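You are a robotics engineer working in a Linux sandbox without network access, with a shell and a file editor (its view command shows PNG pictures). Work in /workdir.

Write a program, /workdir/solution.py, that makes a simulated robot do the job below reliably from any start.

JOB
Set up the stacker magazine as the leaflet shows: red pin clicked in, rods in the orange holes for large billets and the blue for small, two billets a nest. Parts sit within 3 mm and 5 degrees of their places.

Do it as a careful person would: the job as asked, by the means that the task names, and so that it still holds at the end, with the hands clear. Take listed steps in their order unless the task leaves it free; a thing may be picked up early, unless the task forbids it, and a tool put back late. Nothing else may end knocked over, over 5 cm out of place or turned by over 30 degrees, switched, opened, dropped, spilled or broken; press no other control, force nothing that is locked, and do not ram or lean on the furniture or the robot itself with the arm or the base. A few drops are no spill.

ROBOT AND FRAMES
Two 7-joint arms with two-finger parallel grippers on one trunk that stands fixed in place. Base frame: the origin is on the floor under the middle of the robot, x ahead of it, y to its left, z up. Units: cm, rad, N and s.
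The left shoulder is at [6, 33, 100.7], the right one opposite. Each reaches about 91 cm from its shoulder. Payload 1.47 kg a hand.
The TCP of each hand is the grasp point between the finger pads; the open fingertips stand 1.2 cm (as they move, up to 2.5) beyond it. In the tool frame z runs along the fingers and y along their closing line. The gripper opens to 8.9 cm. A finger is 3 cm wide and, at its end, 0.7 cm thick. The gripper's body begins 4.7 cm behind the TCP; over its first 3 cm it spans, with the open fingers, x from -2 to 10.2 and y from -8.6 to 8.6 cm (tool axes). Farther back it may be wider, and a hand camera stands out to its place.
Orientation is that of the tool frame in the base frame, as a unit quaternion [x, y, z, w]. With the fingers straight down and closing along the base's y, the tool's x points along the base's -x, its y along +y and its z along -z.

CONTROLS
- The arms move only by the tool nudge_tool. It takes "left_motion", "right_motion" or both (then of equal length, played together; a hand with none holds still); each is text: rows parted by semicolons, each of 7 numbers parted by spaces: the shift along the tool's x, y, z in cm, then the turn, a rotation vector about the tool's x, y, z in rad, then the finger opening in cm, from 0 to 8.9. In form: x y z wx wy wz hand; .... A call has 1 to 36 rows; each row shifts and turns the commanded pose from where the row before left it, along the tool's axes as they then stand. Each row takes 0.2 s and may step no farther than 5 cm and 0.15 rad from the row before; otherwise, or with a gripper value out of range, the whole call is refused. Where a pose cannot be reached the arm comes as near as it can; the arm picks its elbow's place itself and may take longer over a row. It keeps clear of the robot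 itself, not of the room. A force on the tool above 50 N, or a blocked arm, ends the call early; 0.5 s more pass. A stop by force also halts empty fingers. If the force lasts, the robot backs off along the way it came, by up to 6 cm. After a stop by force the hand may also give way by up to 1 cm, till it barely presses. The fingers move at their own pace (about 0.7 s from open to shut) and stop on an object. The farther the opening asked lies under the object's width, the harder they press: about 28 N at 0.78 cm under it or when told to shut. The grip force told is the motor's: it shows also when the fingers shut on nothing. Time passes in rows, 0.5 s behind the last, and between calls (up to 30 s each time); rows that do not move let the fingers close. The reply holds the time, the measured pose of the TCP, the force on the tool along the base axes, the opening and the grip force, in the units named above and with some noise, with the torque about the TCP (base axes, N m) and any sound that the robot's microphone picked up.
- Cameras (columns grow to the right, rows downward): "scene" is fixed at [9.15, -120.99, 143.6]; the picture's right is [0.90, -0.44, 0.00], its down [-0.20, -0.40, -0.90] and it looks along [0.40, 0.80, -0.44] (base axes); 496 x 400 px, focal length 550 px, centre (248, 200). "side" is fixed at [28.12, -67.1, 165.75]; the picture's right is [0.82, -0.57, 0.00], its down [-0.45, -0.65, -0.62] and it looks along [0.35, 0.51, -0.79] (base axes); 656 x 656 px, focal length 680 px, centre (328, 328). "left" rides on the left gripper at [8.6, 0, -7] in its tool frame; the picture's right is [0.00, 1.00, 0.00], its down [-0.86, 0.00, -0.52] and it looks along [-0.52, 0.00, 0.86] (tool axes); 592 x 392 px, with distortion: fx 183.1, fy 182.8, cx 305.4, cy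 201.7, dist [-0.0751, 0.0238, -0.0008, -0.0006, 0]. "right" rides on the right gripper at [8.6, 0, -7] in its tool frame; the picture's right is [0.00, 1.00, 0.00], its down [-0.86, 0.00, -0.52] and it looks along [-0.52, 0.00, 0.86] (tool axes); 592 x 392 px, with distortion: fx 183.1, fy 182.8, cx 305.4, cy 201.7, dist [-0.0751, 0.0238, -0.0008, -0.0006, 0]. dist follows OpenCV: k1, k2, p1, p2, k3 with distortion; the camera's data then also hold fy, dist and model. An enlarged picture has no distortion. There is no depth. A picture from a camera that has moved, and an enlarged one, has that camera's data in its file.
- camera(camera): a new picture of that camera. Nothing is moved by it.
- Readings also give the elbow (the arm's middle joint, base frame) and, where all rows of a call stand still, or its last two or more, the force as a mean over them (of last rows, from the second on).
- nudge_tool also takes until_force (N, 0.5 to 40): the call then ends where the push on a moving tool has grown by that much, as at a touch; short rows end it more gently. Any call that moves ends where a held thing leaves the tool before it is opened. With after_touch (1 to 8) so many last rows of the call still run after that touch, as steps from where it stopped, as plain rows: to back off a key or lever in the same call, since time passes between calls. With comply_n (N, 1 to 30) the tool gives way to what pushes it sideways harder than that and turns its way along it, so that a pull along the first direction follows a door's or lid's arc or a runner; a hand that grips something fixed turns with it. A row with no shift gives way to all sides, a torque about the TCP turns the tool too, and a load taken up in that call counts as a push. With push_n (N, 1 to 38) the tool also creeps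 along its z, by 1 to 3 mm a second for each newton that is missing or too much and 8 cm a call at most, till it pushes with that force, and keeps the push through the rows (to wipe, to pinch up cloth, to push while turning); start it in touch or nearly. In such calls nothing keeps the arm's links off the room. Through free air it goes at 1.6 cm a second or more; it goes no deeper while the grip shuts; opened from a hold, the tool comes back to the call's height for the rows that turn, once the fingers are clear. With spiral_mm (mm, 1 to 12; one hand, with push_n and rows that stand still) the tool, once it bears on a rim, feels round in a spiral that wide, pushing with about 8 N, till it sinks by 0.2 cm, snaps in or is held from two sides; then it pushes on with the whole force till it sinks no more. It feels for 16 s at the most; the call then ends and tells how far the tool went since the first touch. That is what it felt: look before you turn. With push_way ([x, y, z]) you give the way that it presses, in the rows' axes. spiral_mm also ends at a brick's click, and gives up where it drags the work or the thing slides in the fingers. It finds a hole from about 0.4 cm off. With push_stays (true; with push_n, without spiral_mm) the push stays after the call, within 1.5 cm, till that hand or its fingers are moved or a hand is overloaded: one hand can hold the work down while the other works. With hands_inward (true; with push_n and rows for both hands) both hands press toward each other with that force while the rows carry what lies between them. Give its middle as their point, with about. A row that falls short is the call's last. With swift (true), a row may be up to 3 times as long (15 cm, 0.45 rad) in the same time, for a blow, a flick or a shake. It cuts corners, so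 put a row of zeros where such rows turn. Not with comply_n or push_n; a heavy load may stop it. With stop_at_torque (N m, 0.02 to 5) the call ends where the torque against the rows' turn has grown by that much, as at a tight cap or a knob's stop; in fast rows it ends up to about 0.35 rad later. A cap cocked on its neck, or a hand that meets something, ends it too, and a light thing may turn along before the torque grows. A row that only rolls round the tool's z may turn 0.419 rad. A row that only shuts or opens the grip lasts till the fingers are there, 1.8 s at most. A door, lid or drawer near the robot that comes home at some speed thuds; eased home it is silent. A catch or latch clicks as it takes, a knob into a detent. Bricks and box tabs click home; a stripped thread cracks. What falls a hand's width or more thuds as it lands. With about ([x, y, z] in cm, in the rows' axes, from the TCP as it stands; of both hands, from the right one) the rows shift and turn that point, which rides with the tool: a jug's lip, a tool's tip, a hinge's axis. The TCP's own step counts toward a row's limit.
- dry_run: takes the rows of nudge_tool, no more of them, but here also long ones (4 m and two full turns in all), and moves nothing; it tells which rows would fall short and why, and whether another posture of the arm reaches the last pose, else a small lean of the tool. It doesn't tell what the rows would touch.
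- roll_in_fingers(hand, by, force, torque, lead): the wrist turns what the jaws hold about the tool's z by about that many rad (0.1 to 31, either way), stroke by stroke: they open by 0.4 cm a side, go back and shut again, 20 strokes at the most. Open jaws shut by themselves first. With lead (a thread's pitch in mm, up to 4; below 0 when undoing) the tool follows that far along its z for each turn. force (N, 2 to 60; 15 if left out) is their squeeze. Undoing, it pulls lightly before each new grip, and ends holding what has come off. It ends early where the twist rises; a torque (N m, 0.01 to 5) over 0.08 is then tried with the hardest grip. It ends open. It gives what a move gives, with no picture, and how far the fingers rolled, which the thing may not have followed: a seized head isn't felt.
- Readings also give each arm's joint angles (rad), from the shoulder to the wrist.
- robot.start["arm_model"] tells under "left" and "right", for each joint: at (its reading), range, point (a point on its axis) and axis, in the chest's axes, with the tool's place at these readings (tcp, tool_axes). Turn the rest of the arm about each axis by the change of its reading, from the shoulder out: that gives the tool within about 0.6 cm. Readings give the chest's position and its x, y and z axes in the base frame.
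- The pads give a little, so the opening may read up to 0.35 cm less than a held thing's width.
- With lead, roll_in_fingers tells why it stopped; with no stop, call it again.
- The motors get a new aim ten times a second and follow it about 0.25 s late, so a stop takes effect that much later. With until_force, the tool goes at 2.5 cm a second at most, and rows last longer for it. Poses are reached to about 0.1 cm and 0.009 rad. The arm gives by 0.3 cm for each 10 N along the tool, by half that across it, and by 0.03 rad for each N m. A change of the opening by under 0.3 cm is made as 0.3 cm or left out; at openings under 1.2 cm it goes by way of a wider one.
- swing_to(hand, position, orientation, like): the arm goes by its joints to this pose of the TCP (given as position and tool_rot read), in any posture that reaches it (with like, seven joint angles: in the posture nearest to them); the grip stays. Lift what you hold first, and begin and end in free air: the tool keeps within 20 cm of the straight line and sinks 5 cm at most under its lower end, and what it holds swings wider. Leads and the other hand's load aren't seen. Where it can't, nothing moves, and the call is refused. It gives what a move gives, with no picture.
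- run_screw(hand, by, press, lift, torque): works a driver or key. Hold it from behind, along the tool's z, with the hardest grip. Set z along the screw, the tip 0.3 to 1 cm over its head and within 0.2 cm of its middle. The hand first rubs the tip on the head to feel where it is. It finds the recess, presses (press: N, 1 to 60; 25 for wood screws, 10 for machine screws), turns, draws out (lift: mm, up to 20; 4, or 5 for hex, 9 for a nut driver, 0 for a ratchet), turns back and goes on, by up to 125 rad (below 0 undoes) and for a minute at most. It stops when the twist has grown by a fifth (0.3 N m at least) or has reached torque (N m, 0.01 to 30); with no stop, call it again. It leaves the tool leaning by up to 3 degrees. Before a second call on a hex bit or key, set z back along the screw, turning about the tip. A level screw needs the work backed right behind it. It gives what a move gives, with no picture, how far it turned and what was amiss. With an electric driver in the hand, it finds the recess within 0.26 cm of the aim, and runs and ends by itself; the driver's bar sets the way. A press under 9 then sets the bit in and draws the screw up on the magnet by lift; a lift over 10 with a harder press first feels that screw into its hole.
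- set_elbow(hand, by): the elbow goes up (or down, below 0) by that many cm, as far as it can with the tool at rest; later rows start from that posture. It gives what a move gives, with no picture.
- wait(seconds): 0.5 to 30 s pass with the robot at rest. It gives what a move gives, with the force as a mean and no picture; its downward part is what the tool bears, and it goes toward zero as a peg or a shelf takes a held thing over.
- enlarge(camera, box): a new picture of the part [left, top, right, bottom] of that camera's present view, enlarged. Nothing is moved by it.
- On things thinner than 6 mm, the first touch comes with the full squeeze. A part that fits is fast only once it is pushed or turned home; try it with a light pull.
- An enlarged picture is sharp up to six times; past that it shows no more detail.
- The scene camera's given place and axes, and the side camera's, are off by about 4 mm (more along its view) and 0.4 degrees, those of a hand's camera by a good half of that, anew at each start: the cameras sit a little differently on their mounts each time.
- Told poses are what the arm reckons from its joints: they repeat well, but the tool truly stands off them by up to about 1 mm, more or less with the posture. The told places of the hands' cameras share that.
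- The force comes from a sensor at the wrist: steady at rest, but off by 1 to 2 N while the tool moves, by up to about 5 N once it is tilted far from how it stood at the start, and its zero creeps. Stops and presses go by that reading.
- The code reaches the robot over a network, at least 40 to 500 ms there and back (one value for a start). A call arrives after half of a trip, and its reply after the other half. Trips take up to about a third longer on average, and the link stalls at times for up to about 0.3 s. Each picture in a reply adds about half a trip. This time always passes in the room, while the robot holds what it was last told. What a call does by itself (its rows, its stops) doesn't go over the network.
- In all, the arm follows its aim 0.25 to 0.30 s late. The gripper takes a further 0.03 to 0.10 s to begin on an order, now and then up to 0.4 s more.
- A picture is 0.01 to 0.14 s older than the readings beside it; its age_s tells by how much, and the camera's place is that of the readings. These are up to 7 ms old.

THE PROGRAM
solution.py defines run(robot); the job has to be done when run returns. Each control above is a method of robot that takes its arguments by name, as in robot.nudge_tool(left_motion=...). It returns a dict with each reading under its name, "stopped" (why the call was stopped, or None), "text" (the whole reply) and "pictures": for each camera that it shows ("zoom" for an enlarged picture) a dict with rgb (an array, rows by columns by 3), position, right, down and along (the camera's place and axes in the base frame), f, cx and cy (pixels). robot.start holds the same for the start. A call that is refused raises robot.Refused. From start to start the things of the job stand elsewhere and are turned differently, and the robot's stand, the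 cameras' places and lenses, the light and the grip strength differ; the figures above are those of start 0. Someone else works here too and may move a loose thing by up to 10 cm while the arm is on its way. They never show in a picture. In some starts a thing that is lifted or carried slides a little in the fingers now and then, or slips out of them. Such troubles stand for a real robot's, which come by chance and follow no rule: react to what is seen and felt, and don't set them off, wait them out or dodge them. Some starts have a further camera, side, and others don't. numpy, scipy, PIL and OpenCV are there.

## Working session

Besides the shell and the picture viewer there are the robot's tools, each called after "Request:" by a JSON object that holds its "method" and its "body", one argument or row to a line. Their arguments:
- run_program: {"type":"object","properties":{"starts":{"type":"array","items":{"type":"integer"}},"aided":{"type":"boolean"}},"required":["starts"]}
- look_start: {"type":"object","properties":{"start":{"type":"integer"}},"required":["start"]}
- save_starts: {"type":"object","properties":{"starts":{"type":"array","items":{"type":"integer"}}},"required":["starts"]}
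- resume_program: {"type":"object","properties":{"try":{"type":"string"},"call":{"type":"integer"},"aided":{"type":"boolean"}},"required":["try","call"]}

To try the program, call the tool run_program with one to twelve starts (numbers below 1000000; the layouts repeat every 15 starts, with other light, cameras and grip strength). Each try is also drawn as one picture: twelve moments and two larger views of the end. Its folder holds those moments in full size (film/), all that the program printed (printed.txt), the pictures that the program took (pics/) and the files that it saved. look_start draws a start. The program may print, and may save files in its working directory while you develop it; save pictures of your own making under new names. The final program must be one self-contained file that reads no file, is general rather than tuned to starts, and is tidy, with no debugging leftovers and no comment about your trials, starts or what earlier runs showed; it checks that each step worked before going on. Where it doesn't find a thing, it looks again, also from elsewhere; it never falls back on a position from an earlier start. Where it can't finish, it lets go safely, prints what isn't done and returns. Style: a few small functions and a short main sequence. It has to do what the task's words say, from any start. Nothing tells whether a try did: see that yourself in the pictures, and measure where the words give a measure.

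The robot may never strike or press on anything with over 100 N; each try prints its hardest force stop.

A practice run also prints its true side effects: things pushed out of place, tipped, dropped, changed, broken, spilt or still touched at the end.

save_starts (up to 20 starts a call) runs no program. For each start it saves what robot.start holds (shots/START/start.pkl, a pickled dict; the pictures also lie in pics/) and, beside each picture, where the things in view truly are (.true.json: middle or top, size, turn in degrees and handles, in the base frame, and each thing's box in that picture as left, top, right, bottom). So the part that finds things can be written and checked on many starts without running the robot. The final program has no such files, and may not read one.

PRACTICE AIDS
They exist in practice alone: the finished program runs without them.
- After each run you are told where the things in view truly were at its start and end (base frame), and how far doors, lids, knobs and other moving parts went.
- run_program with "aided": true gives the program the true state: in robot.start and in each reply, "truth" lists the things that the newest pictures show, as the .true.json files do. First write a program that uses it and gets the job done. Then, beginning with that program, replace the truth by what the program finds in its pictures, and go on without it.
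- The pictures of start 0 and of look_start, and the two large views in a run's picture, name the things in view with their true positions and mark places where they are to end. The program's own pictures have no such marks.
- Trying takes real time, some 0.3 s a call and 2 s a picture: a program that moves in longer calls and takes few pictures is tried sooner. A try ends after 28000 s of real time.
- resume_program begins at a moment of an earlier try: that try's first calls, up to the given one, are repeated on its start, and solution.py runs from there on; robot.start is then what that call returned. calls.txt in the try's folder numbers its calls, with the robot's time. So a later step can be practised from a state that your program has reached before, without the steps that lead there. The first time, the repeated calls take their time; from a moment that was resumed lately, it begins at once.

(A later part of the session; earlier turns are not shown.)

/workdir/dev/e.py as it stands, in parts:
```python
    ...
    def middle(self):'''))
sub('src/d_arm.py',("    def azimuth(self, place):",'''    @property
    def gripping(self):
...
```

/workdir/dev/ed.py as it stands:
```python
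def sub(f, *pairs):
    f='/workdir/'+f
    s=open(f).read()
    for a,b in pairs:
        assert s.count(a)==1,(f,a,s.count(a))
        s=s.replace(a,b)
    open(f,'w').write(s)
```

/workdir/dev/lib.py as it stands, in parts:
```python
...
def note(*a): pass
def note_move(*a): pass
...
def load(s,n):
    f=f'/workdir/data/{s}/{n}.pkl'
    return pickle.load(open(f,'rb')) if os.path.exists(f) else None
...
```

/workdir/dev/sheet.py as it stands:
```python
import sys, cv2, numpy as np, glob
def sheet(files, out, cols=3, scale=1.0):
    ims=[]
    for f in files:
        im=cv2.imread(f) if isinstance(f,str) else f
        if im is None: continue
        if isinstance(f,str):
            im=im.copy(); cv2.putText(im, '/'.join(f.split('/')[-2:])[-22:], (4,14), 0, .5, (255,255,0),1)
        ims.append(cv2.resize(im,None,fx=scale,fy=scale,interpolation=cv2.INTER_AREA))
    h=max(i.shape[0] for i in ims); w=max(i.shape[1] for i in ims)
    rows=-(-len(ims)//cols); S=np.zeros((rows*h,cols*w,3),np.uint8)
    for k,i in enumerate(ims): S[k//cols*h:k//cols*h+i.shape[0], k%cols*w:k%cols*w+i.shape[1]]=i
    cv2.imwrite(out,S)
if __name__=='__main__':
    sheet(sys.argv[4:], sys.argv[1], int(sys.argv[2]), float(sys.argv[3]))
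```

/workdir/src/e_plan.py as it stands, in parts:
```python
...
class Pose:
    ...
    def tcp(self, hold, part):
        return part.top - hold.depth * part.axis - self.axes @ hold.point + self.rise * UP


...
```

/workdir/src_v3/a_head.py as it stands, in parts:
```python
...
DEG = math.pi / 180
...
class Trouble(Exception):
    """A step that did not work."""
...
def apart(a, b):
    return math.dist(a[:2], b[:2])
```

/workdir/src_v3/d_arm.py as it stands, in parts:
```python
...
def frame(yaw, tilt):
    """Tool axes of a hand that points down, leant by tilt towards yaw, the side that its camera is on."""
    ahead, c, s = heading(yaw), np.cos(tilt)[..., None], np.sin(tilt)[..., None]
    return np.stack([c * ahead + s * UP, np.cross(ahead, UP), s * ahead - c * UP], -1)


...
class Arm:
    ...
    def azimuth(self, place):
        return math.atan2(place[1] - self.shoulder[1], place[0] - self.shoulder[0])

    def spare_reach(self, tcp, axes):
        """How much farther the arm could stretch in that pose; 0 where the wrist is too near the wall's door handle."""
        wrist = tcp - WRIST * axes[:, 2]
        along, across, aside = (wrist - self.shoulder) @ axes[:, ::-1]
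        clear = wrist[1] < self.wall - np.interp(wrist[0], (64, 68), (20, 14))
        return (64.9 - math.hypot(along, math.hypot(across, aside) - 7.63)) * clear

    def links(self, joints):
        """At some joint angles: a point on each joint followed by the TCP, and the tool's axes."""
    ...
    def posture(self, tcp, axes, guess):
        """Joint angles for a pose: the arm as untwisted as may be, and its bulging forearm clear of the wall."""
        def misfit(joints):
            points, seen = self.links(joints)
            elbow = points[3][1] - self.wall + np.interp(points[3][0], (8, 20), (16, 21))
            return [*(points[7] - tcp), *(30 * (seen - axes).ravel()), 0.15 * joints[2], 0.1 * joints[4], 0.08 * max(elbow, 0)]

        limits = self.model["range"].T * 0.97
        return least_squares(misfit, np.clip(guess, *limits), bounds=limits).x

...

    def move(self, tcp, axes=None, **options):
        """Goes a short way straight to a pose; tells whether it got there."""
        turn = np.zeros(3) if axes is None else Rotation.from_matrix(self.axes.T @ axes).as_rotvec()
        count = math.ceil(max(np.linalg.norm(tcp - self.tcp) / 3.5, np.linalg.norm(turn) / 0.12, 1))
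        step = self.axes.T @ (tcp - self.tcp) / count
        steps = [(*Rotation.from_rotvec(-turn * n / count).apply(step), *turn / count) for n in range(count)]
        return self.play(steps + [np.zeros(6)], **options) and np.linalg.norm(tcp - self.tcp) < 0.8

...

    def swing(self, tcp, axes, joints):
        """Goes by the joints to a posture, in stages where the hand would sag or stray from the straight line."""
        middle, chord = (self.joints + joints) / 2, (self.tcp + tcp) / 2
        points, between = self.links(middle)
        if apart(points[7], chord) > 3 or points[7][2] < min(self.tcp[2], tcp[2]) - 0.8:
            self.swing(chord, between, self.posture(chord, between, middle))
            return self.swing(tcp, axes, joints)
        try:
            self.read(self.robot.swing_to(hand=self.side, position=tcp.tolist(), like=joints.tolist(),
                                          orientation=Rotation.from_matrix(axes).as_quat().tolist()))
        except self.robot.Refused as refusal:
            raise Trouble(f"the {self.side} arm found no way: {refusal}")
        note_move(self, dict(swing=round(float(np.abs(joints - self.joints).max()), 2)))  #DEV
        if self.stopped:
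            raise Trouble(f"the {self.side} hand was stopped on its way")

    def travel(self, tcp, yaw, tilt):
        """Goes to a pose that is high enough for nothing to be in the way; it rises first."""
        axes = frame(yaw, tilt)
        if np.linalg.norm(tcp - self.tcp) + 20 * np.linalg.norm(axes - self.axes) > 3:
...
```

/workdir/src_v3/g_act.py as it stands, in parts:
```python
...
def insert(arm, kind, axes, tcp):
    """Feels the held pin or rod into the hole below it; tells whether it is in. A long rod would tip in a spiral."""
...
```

```bash
cd /workdir && cat dev/devtail.py; cat dev/mode_drop.py; cat dev/t18.py; cat dev/cases.py; cat dev/ed.py; cat dev/lg.sh dev/dr.sh; ls runs | tail -30
```

```text
import pickle as _pickle, time as _time, json as _json
np.set_printoptions(precision=2, suppress=True, linewidth=200)
_S = dict(n=0, calls=0, t0=_time.time(), truth={})
def note(*a): print(*[round(float(x), 2) if isinstance(x, (float, np.floating)) else x for x in a], file=open('log.txt', 'a'))
def note_move(arm, options):
    r = arm.reply
    extra = [l.replace('; the commanded pose', '|').split('|')[0] for l in r['text'].split('\n') if not l.startswith(('left_', 'right_', 'chest', 't:', 'stops so far'))]
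    import re
    extra = [e for e in (re.sub(r'(left|right) joints allow a turn.*?\]', '', l) for l in extra) if e.strip()]
    held = []
    for t in r.get('truth') or []:
        c = np.array(t['centre'])
        if np.linalg.norm(c - arm.tcp) < 7 and arm.width > arm.opening + 0.3 and abs((arm.axes.T @ (c - arm.tcp))[1]) < 0.8 and apart(c, arm.tcp) < 2.5 + 3 * (t.get('tilt', 0) > 45):
            held += ['HELD', arm.axes.T @ (c - arm.tcp), 'tilt', t.get('tilt')]
    note('      #%d t%.0f %s' % (_S['calls'], r['t'], arm.side[0]), arm.tcp, 'y%.0f t%.0f w%.2f/%.1f' % (math.atan2(arm.axes[0, 1], -arm.axes[1, 1]) / DEG, math.atan2(arm.axes[2, 0], -arm.axes[2, 2]) / DEG, arm.width, arm.opening), 'F', np.array(r[arm.side + '_contact_force']).round(0), {k: v for k, v in options.items() if k != 'push_way'} or '', 'E%.0f' % r[arm.side + '_elbow'][1], *held, *extra)
def note_shot(arm, shot):
    _pickle.dump(dict(shot, t=arm.reply['t'], mount=arm.mount, tcp=arm.tcp, tool=arm.axes, side=arm.side, width=arm.width, truth=_S.get('last')), open('s%03d.pkl' % _S['calls'], 'wb'))
    note('      #%d shot' % _S['calls'], arm.side)
def note_plan(m, goal):
    note('MOVE', m.arm.side, m.part.kind.name, m.part.top, 'y%.0f t%.0f' % (m.taking.yaw / DEG, m.taking.tilt / DEG), 'w', m.hold.width, '->', m.place.top, 'y%.0f t%.0f rise %.1f' % (m.putting.yaw / DEG, m.putting.tilt / DEG, m.putting.rise), 'cost', m.cost, '' if m.place is goal else 'STAGE', 'real %.0f' % (_time.time() - _S['t0']))
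class Recorder:
    def __init__(self, robot):
        self._r = robot; self.start = dict(robot.start); self.Refused = robot.Refused
        if 'arm_model' not in self.start: self.start['arm_model'] = _MODEL
    def __getattr__(self, name):
        def call(**kw):
            _S['calls'] += 1
            r = getattr(self._r, name)(**kw)
            if r.get('truth'): _S['last'] = r['truth']
            return r
        return call
_MODEL = {'left': {'at': [0.64315, -0.40841, -0.27053, 2.12319, -0.10559, 1.4118, -2.73144], 'range': [[-3.05433, 3.05433], [-2.02458, 2.05949], [-3.05433, 3.05433], [-0.05236, 3.15905], [-3.05433, 3.05433], [-1.65806, 3.10669], [-3.05433, 3.05433]], 'point': [[6.0, 33.0, 0.0], [6.0, 33.0, 0.0], [-3.31, 39.98, 26.89], [1.24, 38.32, 28.9], [33.69, 25.09, 31.18], [33.69, 25.09, 31.18], [40.68, 22.03, 21.5]], 'axis': [[0.0, 0.0, -1.0], [0.5997, 0.8002, 0.0], [0.3178, -0.2382, -0.9177], [0.3816, 0.9182, -0.1062], [-0.9056, 0.3944, 0.1557], [0.399, 0.9169, -0.002], [-0.0017, 0.0029, 1.0]], 'slides': [False, False, False, False, False, False, False], 'tcp': [40.7, 21.99, 6.52], 'tool_axes': [[-1.0, 0.0003, -0.0017], [0.0003, 1.0, -0.0029], [0.0017, -0.0029, -1.0]]}, 'right': {'at': [1.0177, -0.48956, -0.37123, 2.12599, -0.17261, 1.47829, -2.4398], 'range': [[-3.05433, 3.05433], [-2.02458, 2.05949], [-3.05433, 3.05433], [-0.05236, 3.15905], [-3.05433, 3.05433], [-1.65806, 3.10669], [-3.05433, 3.05433]], 'point': [[6.0, -33.0, 0.0], [6.0, -33.0, 0.0], [-1.24, -44.73, 25.86], [2.65, -42.05, 28.16], [30.07, -20.56, 32.59], [30.07, -20.56, 32.59], [35.87, -15.65, 22.88]], 'axis': [[0.0, 0.0, 1.0], [-0.8509, 0.5253, 0.0], [-0.2471, -0.4002, 0.8825], [-0.6247, 0.762, 0.1706], [0.7597, 0.6436, -0.0927], [-0.6465, 0.763, -0.0004], [0.0, -0.0005, -1.0]], 'slides':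 [False, False, False, False, False, False, False], 'tcp': [35.87, -15.66, 7.9], 'tool_axes': [[-1.0, -0.0011, 0.0], [-0.0011, 1.0, -0.0005], [0.0, -0.0005, -1.0]]}}

def truth_off(part):
    for t in _S.get('last') or []:
        if math.dist(t['centre'], part.middle) < 1.5: return 'truth', t['centre']
    return ''

# ---- experiment: let parts fall on purpose, to exercise the recovery
_put, _take, _fill = put, take, fill
_D = dict(rng=None, armed=False)
def _release(arm, hold, to, share):
    n = max(2, math.ceil(np.linalg.norm(to - arm.tcp) / 4)); step = arm.axes.T @ (to - arm.tcp) / n; k = min(int(share * n), n - 1)
    rows = "; ".join(" ".join(f"{v:.5f}" for v in (*step, 0, 0, 0, arm.opening if i < k else hold.width + 0.5)) for i in range(n))
    a = arm.tcp; arm.opening = hold.width + 0.5
    arm.read(arm.robot.nudge_tool(**{arm.side + "_motion": rows})); note_move(arm, {})
    note('DROP', _D['kind'].name, 'at', a + (to - a) * (k + .5) / n)
    _D['armed'] = False
    raise Trouble('dropped on purpose')
def put(bench, move, hold):
    if _D['armed']:
        _release(move.arm, hold, at_height(move.putting.tcp(hold, move.place), move.arm.tcp[2]), _D['rng'].random())
    _put(bench, move, hold)
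def fill(arms, bench, goal):
    if _D['rng'] is None: _D['rng'] = np.random.default_rng(int(abs(arms[0].mount[0]) * 1e6))
    _D['kind'] = goal.kind
    _D['armed'] = _D['rng'].random() < {PIN: 0.5, ROD: 0.5}.get(goal.kind, 0.67)
    try: _fill(arms, bench, goal)
    except Trouble as t:
        note('GAVE UP', t); bench.placed.append(replace(goal, top=goal.top - 30 * UP))
_survey = survey
def survey(arms, bench):
    views = _survey(arms, bench)
    T = {tuple(np.round(t['centre'])): t for v in views for t in _TR.get(id(v.shot), [])}
    odd = [(t['name'][:5], t['centre'], 'b%.0f' % (t['yaw'] + 90), t['tilt']) for t in T.values() if 3 < t.get('tilt', 0) < 177]
    note('SURVEYED', len(views), 'missing', [bench.missing(k) for k in KINDS], 'odd', odd)
    _pickle.dump(dict(plate=bench.plate, rack=bench.rack, leaflet=bench.leaflet, loose=[(p.kind.name, p.top, p.axis) for p in bench.loose], placed=[(p.kind.name, p.top, p.axis) for p in bench.placed], truth=list(T.values())), open('b%03d.pkl' % _S['calls'], 'wb'))
    return views
_TR = {}
_note_shot = note_shot
def note_shot(arm, shot):
    _TR[id(shot)] = _S.get('last') or []; _note_shot(arm, shot)
exec(open('/workdir/dev/t14.py').read().split("if __name__")[0])
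def at(run,n):
    """bench and views of the survey that ended at call n"""
    d=pickle.load(open(f'runs/{run}/b{n:03d}.pkl','rb')); K={k.name:k for k in KINDS}
    b=Bench(d['plate']); b.rack,b.leaflet=d['rack'],d['leaflet']; b.placed=[Part(K[k],t,a) for k,t,a in d['placed']]
    ns=sorted(int(f.split('/s')[-1][:-4]) for f in glob.glob(f'runs/{run}/s*.pkl')); vs=[]
    for k in [k for k in ns if k<=n][::-1][:12]:
        v=V(run,k)
        if v.shot['tcp'][2]<105: break
        vs.append(v)
    return b,vs[::-1],d['truth']
if __name__=='__main__':
    b,vs,T=at('024_start66',1440)
    im=[cv2.resize(vs[i].shot['rgb'][...,::-1],(600,398)) for i in (0,1,8,9)]
    cv2.imwrite('tmp/o.png',np.vstack([np.hstack(im[:2]),np.hstack(im[2:])]))
from lib import *
class Rb: start=pickle.load(open('shots/0/start.pkl','rb'))
arms=[Arm(Rb,'left'),Arm(Rb,'right')]
K={k.name:k for k in KINDS}
def cases(runs):
    """each fallen rod/billet once: (tag, bench with only regular parts, part, goal, truth)"""
    for run in runs:
        seen=[]
        for f in sorted(glob.glob(f'runs/{run}/b[0-9]*.pkl'),key=lambda f:int(f.split('/b')[-1][:-4])):
            d=pickle.load(open(f,'rb'))
            parts=[Part(K[n],t,a) for n,t,a in d['loose']]
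            for p in parts:
                if p.lying and p.kind is not PIN and not any(math.dist(p.middle,q)<.8 for q in seen):
                    t=min(d['truth'],key=lambda t:math.dist(t['centre'],p.middle))
                    if p.kind is ROD and (math.dist(t['centre'],p.middle)>1.2 or t['tilt']<10): continue
                    seen.append(p.middle)
                    b=Bench(d['plate']); b.rack,b.leaflet=d['rack'],d['leaflet']
                    b.placed=[Part(K[n],t_,a) for n,t_,a in d['placed'] if t_[2]>70]
                    b.loose=[q for q in parts if not q.lying and b.floor(q.top)!=b.plate[2] and q.top[2]<84]+[p]
                    g=next((g for g in goals(b,[LARGE,SMALL,LARGE]) if g.kind is p.kind and not any(math.dist(g.top,q.top)<.5 for q in b.placed)),None)
                    for a in arms: a.keep_from(b.plate[1]+WALL)
                    if g: yield run[-2:]+f.split('/')[-1][:-4],b,p,g,t
def desc(m): return '%s t%.0f y%.0f d%.1f o%.1f c%.1f>t%.0f c%.1f%s'%(m.arm.side[0],m.taking.tilt/DEG,m.taking.yaw/DEG,m.hold.depth,m.hold.opening,m.taking.cost,m.putting.tilt/DEG,m.putting.cost,'' if not m.place.lying else ' S')
def where(b,p): return '%s (%.1f,%.1f,%.1f) b%.0f e%.0f n%d'%(p.kind.name[:5],*(p.middle-(*b.plate[:2],0)),p.bearing/DEG,math.asin(p.axis[2])/DEG,len(b.placed)-1)
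RUNS=['024_start6%d'%i for i in (0,1,2,3,4,6)]
if __name__=='__main__':
  for tag,b,p,g,t in cases(RUNS):
    m=plan(arms,b,takings(arms,b,[p]),g); out=desc(m) if m else 'FAIL'
    if not m:
        b.loose=[p]; m=plan(arms,b,takings(arms,b,[p]),g); out+=' | empty rack: '+(desc(m) if m else 'FAIL')
        if not m:
            b.placed=b.placed[:1]; m=plan(arms,b,takings(arms,b,[p]),g); out+=' | bare: '+(desc(m) if m else 'FAIL')
    print(tag,where(b,p) if 'bare' not in out else where(b,p)+'*','err %.1f t%d'%(math.dist(t['centre'],p.middle),t['tilt']),out,flush=True)
def sub(f, *pairs):
    f='/workdir/'+f
    s=open(f).read()
    for a,b in pairs:
        assert s.count(a)==1,(f,a,s.count(a))
        s=s.replace(a,b)
    open(f,'w').write(s)
#!/bin/bash
# lg.sh run from to [width]
sed -n "$2,$3p" runs/$1/log.txt | sed -E 's/ (left|right) joints allow a turn about the tool.s z of: \[[^]]*\]//; s/^ +#/#/; s/  +/ /g; s/\[ /[/g; s/(left|right) hand out of reach, approached as far as the arm can/OOR/' | cut -c1-${4:-200}
#!/bin/bash
# dr.sh run : drop-experiment digest
grep -n 'DROP\|SURVEYED\|TROUBLE\|FOUND\|GAVE UP\|STRAIGHTEN\|NOT DONE\|MOVE' runs/$1/log.txt | python3 -c "
import sys,re
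show=False; last=''
for l in sys.stdin:
    n,l=l.rstrip().split(':',1); l=re.sub(r' +',' ',l).replace('[ ','[').replace(' ]',']').replace(\"'\",'')
    l=re.sub(r'(\d\.\d)\d+',r'\1',l); l=re.sub(r' real \d+| rise 0.0| billet|TROUBLE |guide, ','',l)
    if 'on purpose' in l: continue
    if l.startswith('SURVEYED'):
        l=l.replace('SURVEYED','S').replace('missing ','')
        if l.endswith('[0, 0, 0, 0] odd []') or l==last: print(n,l[:4]); continue
        last=l
    if l.startswith('MOVE'):
        m=re.match(r'MOVE \w+ (\w+) \[(\S+) (\S+) (\S+)\]',l); z=float(m[4])
        if not 'STAGE' in l and (m[1]=='rod' and 83.1<z<83.8 or m[1] in('large','small') and 77.8<z<78.3): continue
        l=l.replace('MOVE ','M ')
    print(n,l[:${2:-170}])
" | head -${3:-70}
017_start32
017_start37
017_start38
017_start44
018_start32
019_start44
020_start38
020_start44
021_start45
021_start49
022_start50
022_start51
022_start52
022_start53
022_start54
022_start55
022_start56
022_start57
023_start52
023_start53
023_start55
023_start56
023_start57
023_start58
024_start60
024_start61
024_start62
024_start63
024_start64
024_start66
```

```bash
cd /workdir && grep -l Recursion runs/024*/printed.txt; grep -n "found no way" runs/02[34]*/log.txt | cut -c1-300; cat dev/lib.py; cat dev/t14.py | head -30; cat dev/t16.py
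```

```text
runs/024_start60/printed.txt
runs/024_start62/printed.txt
runs/024_start63/printed.txt
runs/024_start61/log.txt:1595:TROUBLE the right arm found no way: it found no way there; nothing moved
runs/024_start61/log.txt:1720:TROUBLE the right arm found no way: it found no way there; nothing moved
runs/024_start61/log.txt:1778:TROUBLE the right arm found no way: it found no way there; nothing moved
runs/024_start61/log.txt:1836:TROUBLE the right arm found no way: it found no way there; nothing moved
runs/024_start61/log.txt:3101:NOT DONE the left arm found no way: it found no way there; nothing moved
runs/024_start64/log.txt:2425:NOT DONE the left arm found no way: it found no way there; nothing moved
import glob, pickle, json, os, sys, time
sys.path.insert(0,'/workdir/dev')
from sheet import sheet
for f in sorted(glob.glob('/workdir/src/*.py')): exec(compile(open(f).read(), f, 'exec'))
def note(*a): pass
def note_move(*a): pass
np.set_printoptions(precision=3, suppress=True, linewidth=170)
def load(s,n):
    f=f'/workdir/data/{s}/{n}.pkl'
    return pickle.load(open(f,'rb')) if os.path.exists(f) else None
def truth(s): return json.load(open(f'/workdir/data/{s}/truth.json'))
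def gray(a,lo=0,hi=1): return cv2.cvtColor(np.uint8(np.clip((a[::-1,::-1]-lo)/(hi-lo),0,1)*255),cv2.COLOR_GRAY2BGR)
def rgbof(c): return np.uint8(np.clip(np.nan_to_num(np.exp(c)-15),0,255))[::-1,::-1,::-1].copy()
exec(open('/workdir/dev/lib.py').read())
def V(run,n):
    d=pickle.load(open(f'/workdir/runs/{run}/s{n:03d}.pkl','rb')); return View(d,d['mount'])
def case(run,first):
    b=pickle.load(open(f'runs/{run}/bench.pkl','rb')); B=Bench(b['plate']); B.rack,B.leaflet=b['rack'],b['leaflet']
    ns=[int(f[-7:-4]) for f in sorted(glob.glob(f'runs/{run}/s*.pkl'))]; vs=[V(run,n) for n in ns if n>=first]
    vs=[v for v in vs if v.shot['f']<300 and v.shot['tcp'][2]>105][:12]
    T={tuple(np.round(t['centre'])):t for v in vs for t in v.shot['truth'] or []}
    return B,vs,list(T.values())
if __name__=='__main__':
  for run,first in (('021_start49',293),('022_start55',148),('022_start56',240),('022_start57',96)):
    B,vs,T=case(run,first); print(run,len(vs),[(t['centre'],t['yaw']+90,t['tilt']) for t in T if 10<t['tilt']<170])
    for kind in (ROD,)+((SMALL,LARGE) if '49' in run else ()):
        t0=time.time(); F=sorted(fallen_in(vs,B,kind),key=lambda x:-x[0]); out=[]
        for s,p in F:
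            if all(np.linalg.norm(p.middle-q.middle)>1 for _,q in out): out.append((s,p))
        print(' ',kind.name,len(F),'%.0fs'%(time.time()-t0))
        for s,p in out[:6]: print('    %.2f'%s,p.middle.round(2),'b%.0f e%.0f'%(p.bearing/DEG,math.asin(p.axis[2])/DEG))
from lib import *
W=pickle.load(open('tmp/worlds.pkl','rb'))
class Rb: start=pickle.load(open('shots/0/start.pkl','rb'))
arms=[Arm(Rb,'left'),Arm(Rb,'right')]
def desc(m): return '%s t%.0f y%.0f d%.1f c%.1f>t%.0f y%.0f c%.1f%s'%(m.arm.side[0],m.taking.tilt/DEG,m.taking.yaw/DEG,m.hold.depth,m.taking.cost,m.putting.tilt/DEG,m.putting.yaw/DEG,m.putting.cost,' r%.1f'%m.putting.rise if m.putting.rise else '')
rng=np.random.default_rng(int(sys.argv[1])); kind={'rod':ROD,'large':LARGE,'small':SMALL}[sys.argv[2]]; n=0; ok=0
while n<int(sys.argv[3]):
    s=int(rng.integers(15,30)); w=W[s]; b=Bench(w['plate']); b.rack=w['rack']; b.leaflet=w['leaflet']
    for a in arms: a.keep_from(b.plate[1]+WALL)
    G=list(goals(b,[LARGE,SMALL,LARGE]))
    k=int(rng.integers(1,13)) if kind is ROD else int(rng.choice([i for i in range(13,19) if G[i].kind is kind]))
    b.placed=G[:k]; g=G[k]
    b.loose=[Part(ROD,on(b.rack,h,6.9),UP) for h in sorted(RACK_HOLES)[k:]]+[Part(LARGE if 'large' in nm else SMALL,q,UP) for nm,q in w['billets']][max(0,k-12):]
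    c=on(b.plate,(rng.uniform(-18,18),rng.uniform(-22,48) if kind is ROD else rng.uniform(-50,20))); ax=heading(rng.uniform(0,6.28))
    f=b.floor(c); sp=at_height(c,f+kind.radius)+np.outer(np.linspace(-.5,.5,9)*kind.length,ax)
    if (b.floor(sp[2:-2])!=f).any() or b.clearance(sp-(kind.radius-.01)*UP,[x for x in b.blocks() if x[2]>f+.01]).min()<kind.radius or b.clearance(sp,[]).min()<0: continue
    n+=1; b.loose.append(Part(kind,sp[-1],ax)); out=[]; t0=time.time(); p=b.loose[-1]
    for i in range(4):
        m=plan(arms,b,takings(arms,b,[p]),g)
        if m is None: out.append('FAIL'); break
        b.forget(m.part); out.append(desc(m)+('' if m.place is g else ' STAGE %s %s'%(m.place.top.round(),'%.0f'%(m.place.bearing/DEG) if m.place.lying else 'up')))
        if m.place is g: ok+=1; break
        p=m.place; b.loose.append(p)
    print(s,'k%d'%k,'rel',(c-b.plate[:3])[:2].round(),'z%.0f b%.0f'%(f,math.atan2(ax[1],ax[0])/DEG),'%.0fs'%(time.time()-t0),' | '.join(out),flush=True)
print(ok,n)
```

```bash
cd /workdir && for r in 60 62 63; do echo == $r; tail -4 runs/024_start$r/log.txt | cut -c1-220; done; bash dev/lg.sh 024_start61 1585 1596; bash dev/lg.sh 024_start61 3095 3101; bash dev/lg.sh 024_start64 2420 2425
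```

```text
== 60
      #868 t1994 r [56.16 -7.15 77.71] y135 t-25 w5.12/4.3 F [-1. -1.  1.]  E-21 HELD [-1.33 -0.08  1.84] tilt 90
      #869 t1996 r [56.06 -7.09 91.02] y135 t-25 w5.12/4.3 F [-1. -1. -2.]  E-25 HELD [-1.29 -0.05  1.84] tilt 90
      #870 t1998 r [ 59.8  -10.55  90.99] y114 t-27 w5.12/4.3 F [-1. -2. -2.] {'swing': 0.07} E-27 HELD [-1.32  0.07  1.88] tilt 88
      #871 t2000 r [ 63.57 -14.    91.08] y77 t16 w5.12/4.3 F [-1. -2. -2.] {'swing': 0.02} E-31 HELD [-1.33  0.    1.84] tilt 117
== 62
      #1405 t3224 r [70.95 -3.57 91.  ] y-1 t50 w4.53/4.5 F [-2.  0.  1.]  E-14
      #1406 shot right
   circle [71.99 -3.55 81.17] off [-0.05  0.06] r 1.827 of 1.80 score 0.55 share 0.78 True
      #1407 t3227 r [70.95 -3.59 94.7 ] y-1 t50 w4.53/4.5 F [-1.  0.  1.]  E-16
== 63
      #1222 t2478 r [ 66.19 -22.01  90.96] y-144 t-25 w5.48/4.3 F [-1.  1. -2.]  E-31 HELD [-1.48 -0.1   1.97] tilt 90
      #1223 t2480 r [ 67.45 -21.73  90.93] y-112 t-20 w5.43/4.3 F [-2.  2. -2.] {'swing': 0.02} E-30 HELD [-1.52 -0.11  2.03] tilt 92
      #1224 t2483 r [ 68.82 -21.46  91.11] y-41 t40 w5.37/4.3 F [-2.  1. -2.] {'swing': 0.02} E-27 HELD [-1.62 -0.04  2.07] tilt 64
      #1225 t2485 r [ 70.14 -21.2   91.17] y20 t79 w5.37/4.3 F [-2.  1. -3.] {'swing': 1.04} E-17 HELD [-1.73 -0.    2.01] tilt 40
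#1201 t2420 r [54.38 -19.28 91.06] y15 t40 w8.89/8.9 F [2. -1. -1.] {'swing': 0.02} E-31
#1202 shot right
 circle [55.05 -19.13 78.08] off [0.01 0.09] r 2.547 of 2.60 score 0.92 share 1.00 True
MOVE right large billet [55.06 -19.04 78.08] y15 t40 w 5.2 -> [71.99 3.02 81.28] y45 t40 rise 3.8 cost 16.84 real 4577
#1203 t2425 r [54.38 -19.23 82.47] y15 t40 w7.42/7.4 F [2. -1. -1.] {'until_force': 8} E-32
#1204 shot right
 circle [55.06 -19.04 78.08] off [-0.06 -0.01] r 2.569 of 2.60 score 0.90 share 1.00 True
#1205 t2428 r [54.35 -19.26 78.38] y15 t40 w7.42/7.4 F [2. -0. -1.] {'until_force': 6} E-32
#1206 t2429 r [54.34 -19.24 78.37] y15 t40 w5.15/4.3 F [2. -1. -1.] E-32 HELD [-0.93 0.05 2.31] tilt 0
#1207 t2431 r [54.36 -19.25 91.05] y15 t40 w5.15/4.3 F [2. -0. -3.] E-31 HELD [-0.93 0.04 2.29] tilt 0
TROUBLE the right arm found no way: it found no way there; nothing moved
#1209 t2437 r [54.34 -19.27 78.41] y15 t40 w5.15/4.3 F [2. -0. -3.] {'until_force': 6} E-32 HELD [-0.95 0.02 2.35] tilt 0
stock large billet 0 0.84 0.78 0.78 0.78 0.78 0.77 0.77 0.77 0.77 0.77 0.77 0.77 0.76 0.76
SURVEYED 12 missing [0, 0, 0, 0] odd [('guide', [71.0, 1.6, 78.3], 'b-71', 83), ('guide', [66.9, 2.1, 79.4], 'b70', 60), ('large', [58.1, -9.1, 76.5], 'b-45', 90), ('large', [72.2, 3.2, 80.6], 'b-11',
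GAVE UP no large billet could be put in its place
#2412 t4878 r [33.94 -32.96 107.68] y-0 t0 w8.89/8.9 F [2. -1. -1.] {'swing': 0.01} E-33
#2413 t4880 l [52.96 18.07 99.38] y-0 t0 w8.89/8.9 F [-2. -1. 0.] {'swing': 0.05} E31
#2414 t4882 l [62.47 10.61 95.23] y0 t0 w8.89/8.9 F [-2. -0. 0.] {'swing': 0.01} E27
NOT DONE the left arm found no way: it found no way there; nothing moved
#1810 t3791 r [71.44 -20.07 94.59] y8 t30 w6.12/6.1 F [-0. 0. 1.] E-30
#1811 t3793 r [52.85 -26.5 101.16] y3 t15 w6.12/6.1 F [-0. 0. 1.] {'swing': 0.03} E-33
#1812 t3795 r [34.04 -32.95 107.7 ] y-0 t0 w6.12/6.1 F [-0. 1. 1.] {'swing': 0.01} E-33
#1813 t3798 l [52.94 18.09 99.35] y0 t0 w8.88/8.9 F [-0. 2. 0.] {'swing': 0.03} E31
#1814 t3799 l [62.44 10.62 95.15] y0 t0 w8.88/8.9 F [0. 2. 1.] {'swing': 0.01} E26
NOT DONE the left arm found no way: it found no way there; nothing moved
```

```bash
cd /workdir && cp -r src src_v4 && python - <<'E'
import sys; sys.path.insert(0,'dev')
from ed import sub
sub('src/d_arm.py',
('''        """Joint angles for a pose: the arm as untwisted as may be, and its bulging forearm clear of the wall."""''',
 '''        """Joint angles for a pose: the arm twisted about as guessed, and its bulging forearm clear of the wall."""'''),
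('''            return [*(points[7] - tcp), *(30 * (seen - axes).ravel()), 0.15 * joints[2], 0.1 * joints[4], 0.08 * max(elbow, 0)]
''','''            twist = (joints - guess)[[2, 4]] * (0.15, 0.1)
            return [*(points[7] - tcp), *(30 * (seen - axes).ravel()), *twist, 0.08 * max(elbow, 0)]
'''),
('''    def move(self, tcp, axes=None, **options):
        """Goes a short way straight to a pose; tells whether it got there."""''',
'''    def move(self, tcp, axes=None, stride=3.5, **options):
        """Goes a short way straight to a pose; tells whether it got there."""'''),
('np.linalg.norm(tcp - self.tcp) / 3.5,','np.linalg.norm(tcp - self.tcp) / stride,'),
('def swing(self, tcp, axes, joints):','def swing(self, tcp, axes, joints, halvings=3):'),
('''        if apart(points[7], chord) > 3 or points[7][2] < min(self.tcp[2], tcp[2]) - 0.8:
            self.swing(chord, between, self.posture(chord, between, middle))
            return self.swing(tcp, axes, joints)
''','''        if halvings and (apart(points[7], chord) > 3 or points[7][2] < min(self.tcp[2], tcp[2]) - 0.8):
            self.swing(chord, between, self.posture(chord, between, middle), halvings - 1)
            return self.swing(tcp, axes, joints, halvings - 1)
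'''),
('''        except self.robot.Refused as refusal:
            raise Trouble(f"the {self.side} arm found no way: {refusal}")
        note_move(self, dict(swing=round(float(np.abs(joints - self.joints).max()), 2)))  #DEV
        if self.stopped:
            raise Trouble(f"the {self.side} hand was stopped on its way")
''','''            note_move(self, dict(swing=round(float(np.abs(joints - self.joints).max()), 2)))  #DEV
        except self.robot.Refused:
            note('REFUSED', tcp, joints, self.joints)  #DEV
            self.move(tcp, axes)
        if self.stopped or math.dist(tcp, self.tcp) > 3:
            raise Trouble(f"the {self.side} hand was stopped on its way")
'''))
E
cat > dev/t19.py <<'E'
from lib import *
class Rb:
    start=pickle.load(open('shots/0/start.pkl','rb'))
    class Refused(Exception): pass
    def swing_to(self,hand,position,like,orientation):
        a=self.arm; j0=a.joints; j1=np.array(like)
        path=np.array([a.links(j0+(j1-j0)*s)[0][7] for s in np.linspace(0,1,11)])
        self.low=min(self.low,path[:,2].min()); self.n+=1
        self.err=max(self.err,np.linalg.norm(path[-1]-position))
        self.tilts+= [a.links(j0+(j1-j0)*s)[1][2,2] for s in np.linspace(0,1,11)]
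        return {hand+'_position':position,hand+'_contact_force':[0,0,0],hand+'_joint angles':like,hand+'_width':5,hand+'_tool_rot':orientation}
R=Rb(); a=Arm(R,'right'); R.arm=a; a.rise=lambda h:True
def trial(p0,y0,t0,p1,y1,t1):
    R.low=1e3;R.n=0;R.err=0;R.tilts=[]
    a.joints=np.array(a.model['at']); a.tcp,a.axes=a.links(a.joints)[0][7],a.links(a.joints)[1]
    a.travel(np.array(p0,float),y0*DEG,t0*DEG); R.low=1e3;R.n=0;R.err=0;R.tilts=[]; j0=a.joints
    a.travel(np.array(p1,float),y1*DEG,t1*DEG)
    return R.n,min(p0[2],p1[2])-R.low,R.err,max(R.tilts,default=-1),j0,a.joints
if __name__=='__main__':
    for c in [((56,-7,91),135,-25,(70,-21,91),10,65),((66,-22,91),-144,-25,(72,-20,91),20,65),((71,-3.6,94.7),-1,50,(34,-33,107.7),0,0),((71,-3.6,94.7),-1,50,(55,-19,91),15,40),((54.4,-19.2,91),15,40,(72,3,91),45,40)]:
        print(trial(*c))
    rng=np.random.default_rng(0); out=[]
    while len(out)<150:
        c=[]
        for k in range(2):
            while True:
                p=np.array([rng.uniform(54,80),rng.uniform(-45,10),91]); t=rng.choice([-25,5,20,30,30,40,50,55,65,75]); turn=rng.uniform(-1,1)*(1.2 if t>55 else 2.8); y=a.azimuth(p)+turn
                if a.spare_reach(p,frame(y,t*DEG))>1: break
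            c+=[p,y/DEG,t]
        r=trial(*c); out.append(r[:4])
        if r[1]>1.2 or r[2]>.3: print([np.round(x) for x in c],np.round(r[:4],2),r[4].round(1),r[5].round(1))
    print(np.percentile(out,[50,90,99,100],axis=0))
E
time python dev/t19.py
```

```text
(3, np.float64(0.5607050252017416), np.float64(0.00011663352343972877), np.float64(-0.42261806088078047), array([ 0.696,  0.322, -0.081,  1.854, -0.503,  0.955, -1.444]), array([ 0.198,  0.532, -0.004,  2.22 ,  0.025, -0.745, -0.008]))
(2, np.float64(0.7506373535509567), np.float64(0.00024340959137326325), np.float64(-0.42261701453687656), array([0.064, 0.302, 0.086, 1.968, 0.361, 0.511, 2.37 ]), array([ 0.016,  0.592,  0.068,  2.103, -0.368, -0.697,  0.133]))
(3, np.float64(-0.00036714212875210706), np.float64(1.3261403431752893e-05), np.float64(-0.6428036113831258), array([ 0.747,  0.514, -0.364,  1.729, -0.997,  0.254,  1.41 ]), array([ 0.001, -0.676,  0.   ,  2.311, -0.   ,  1.507,  0.   ]))
(1, np.float64(-0.005836519196876111), np.float64(0.006265995416961724), np.float64(-0.6428036113831258), array([ 0.747,  0.514, -0.364,  1.729, -0.997,  0.254,  1.41 ]), array([ 0.129,  0.005, -0.023,  2.512, -0.985, -0.12 ,  0.862]))
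(1, np.float64(-4.462741534894121e-05), np.float64(0.00013682269492591874), np.float64(-0.7660436108757666), array([-0.085, -0.04 ,  0.385,  2.628,  0.085, -0.148, -0.046]), array([ 0.312,  0.678,  0.22 ,  1.553,  0.317,  0.272, -0.626]))
[array([54.,  2., 91.]), np.float64(-28.0), np.int64(75), array([ 62., -22.,  91.]), np.float64(-53.0), np.int64(65)] [7.   2.68 0.   0.32] [ 0.8  1.2  0.4  1.2  1.4 -1.6 -0.9] [ 0.7  0.4 -0.2  2.  -1.3  1.2  2.3]
[array([ 73., -11.,  91.]), np.float64(-47.0), np.int64(75), array([ 56., -26.,  91.]), np.float64(157.0), np.int64(20)] [ 8.    4.54  0.   -0.23] [ 0.6  1.4  0.2  0.5  1.6 -1.4 -1.3] [ 0.   0.4  0.   1.6  0.1  1.4 -2.7]
[array([ 68., -39.,  91.]), np.float64(-74.0), np.int64(75), array([65.,  9., 91.]), np.float64(101.0), np.int64(75)] [ 6.   10.6   6.28  0.87] [ 0.2  1.5  0.3  0.5  1.5 -1.6 -1.2] [ 0.3  1.4 -0.2  0.5 -1.6 -1.4  1.3]
[array([ 62., -23.,  91.]), np.float64(-127.0), np.int64(30), array([ 74., -19.,  91.]), np.float64(-39.0), np.int64(75)] [ 8.    2.24  0.   -0.24] [ 0.3  0.8 -0.1  1.1 -0.3  1.7  2.5] [ 0.5  1.4  0.5  0.5  1.2 -1.3 -1.3]
[array([ 75., -38.,  91.]), np.float64(-56.0), np.int64(75), array([ 70., -30.,  91.]), np.float64(-102.0), np.int64(40)] [ 8.    1.84  0.   -0.26] [ 0.1  1.4  0.5  0.7  1.2 -1.4 -1.2] [ 0.3  1.  -0.2  0.8 -0.5  1.7  2. ]
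[array([ 57., -38.,  91.]), np.float64(-37.0), np.int64(5), array([75.,  4., 91.]), np.float64(-9.0), np.int64(75)] [ 7.    0.49  1.96 -0.1 ] [-0.1  0.2 -0.   2.  -0.1  0.9  0.6] [ 0.8  1.4  0.1  0.5  1.6 -0.9 -1.3]
[array([ 72., -34.,  91.]), np.float64(-24.0), np.int64(75), array([ 69., -39.,  91.]), np.float64(63.0), np.int64(75)] [3.   0.   1.18 0.45] [ 0.2  0.8  0.   1.9  0.8 -1.  -0.3] [-0.4  1.5 -0.3  0.5 -1.6 -1.6  1.2]
[array([ 71., -20.,  91.]), np.float64(-53.0), np.int64(75), array([ 58., -13.,  91.]), np.float64(134.0), np.int64(30)] [ 8.    1.78  0.   -0.17] [ 0.5  1.5  0.2  0.5  1.6 -1.5 -1.3] [ 0.1  0.6  0.1  1.5  0.4  1.4 -2.3]
[[ 3.     0.483  0.    -0.574]
 [ 6.     0.777  0.001 -0.244]
 [ 8.     3.625  1.576  0.385]
 [ 8.    10.598  6.275  0.874]]
real	0m10.007s
user	0m10.094s
sys	0m0.048s
```

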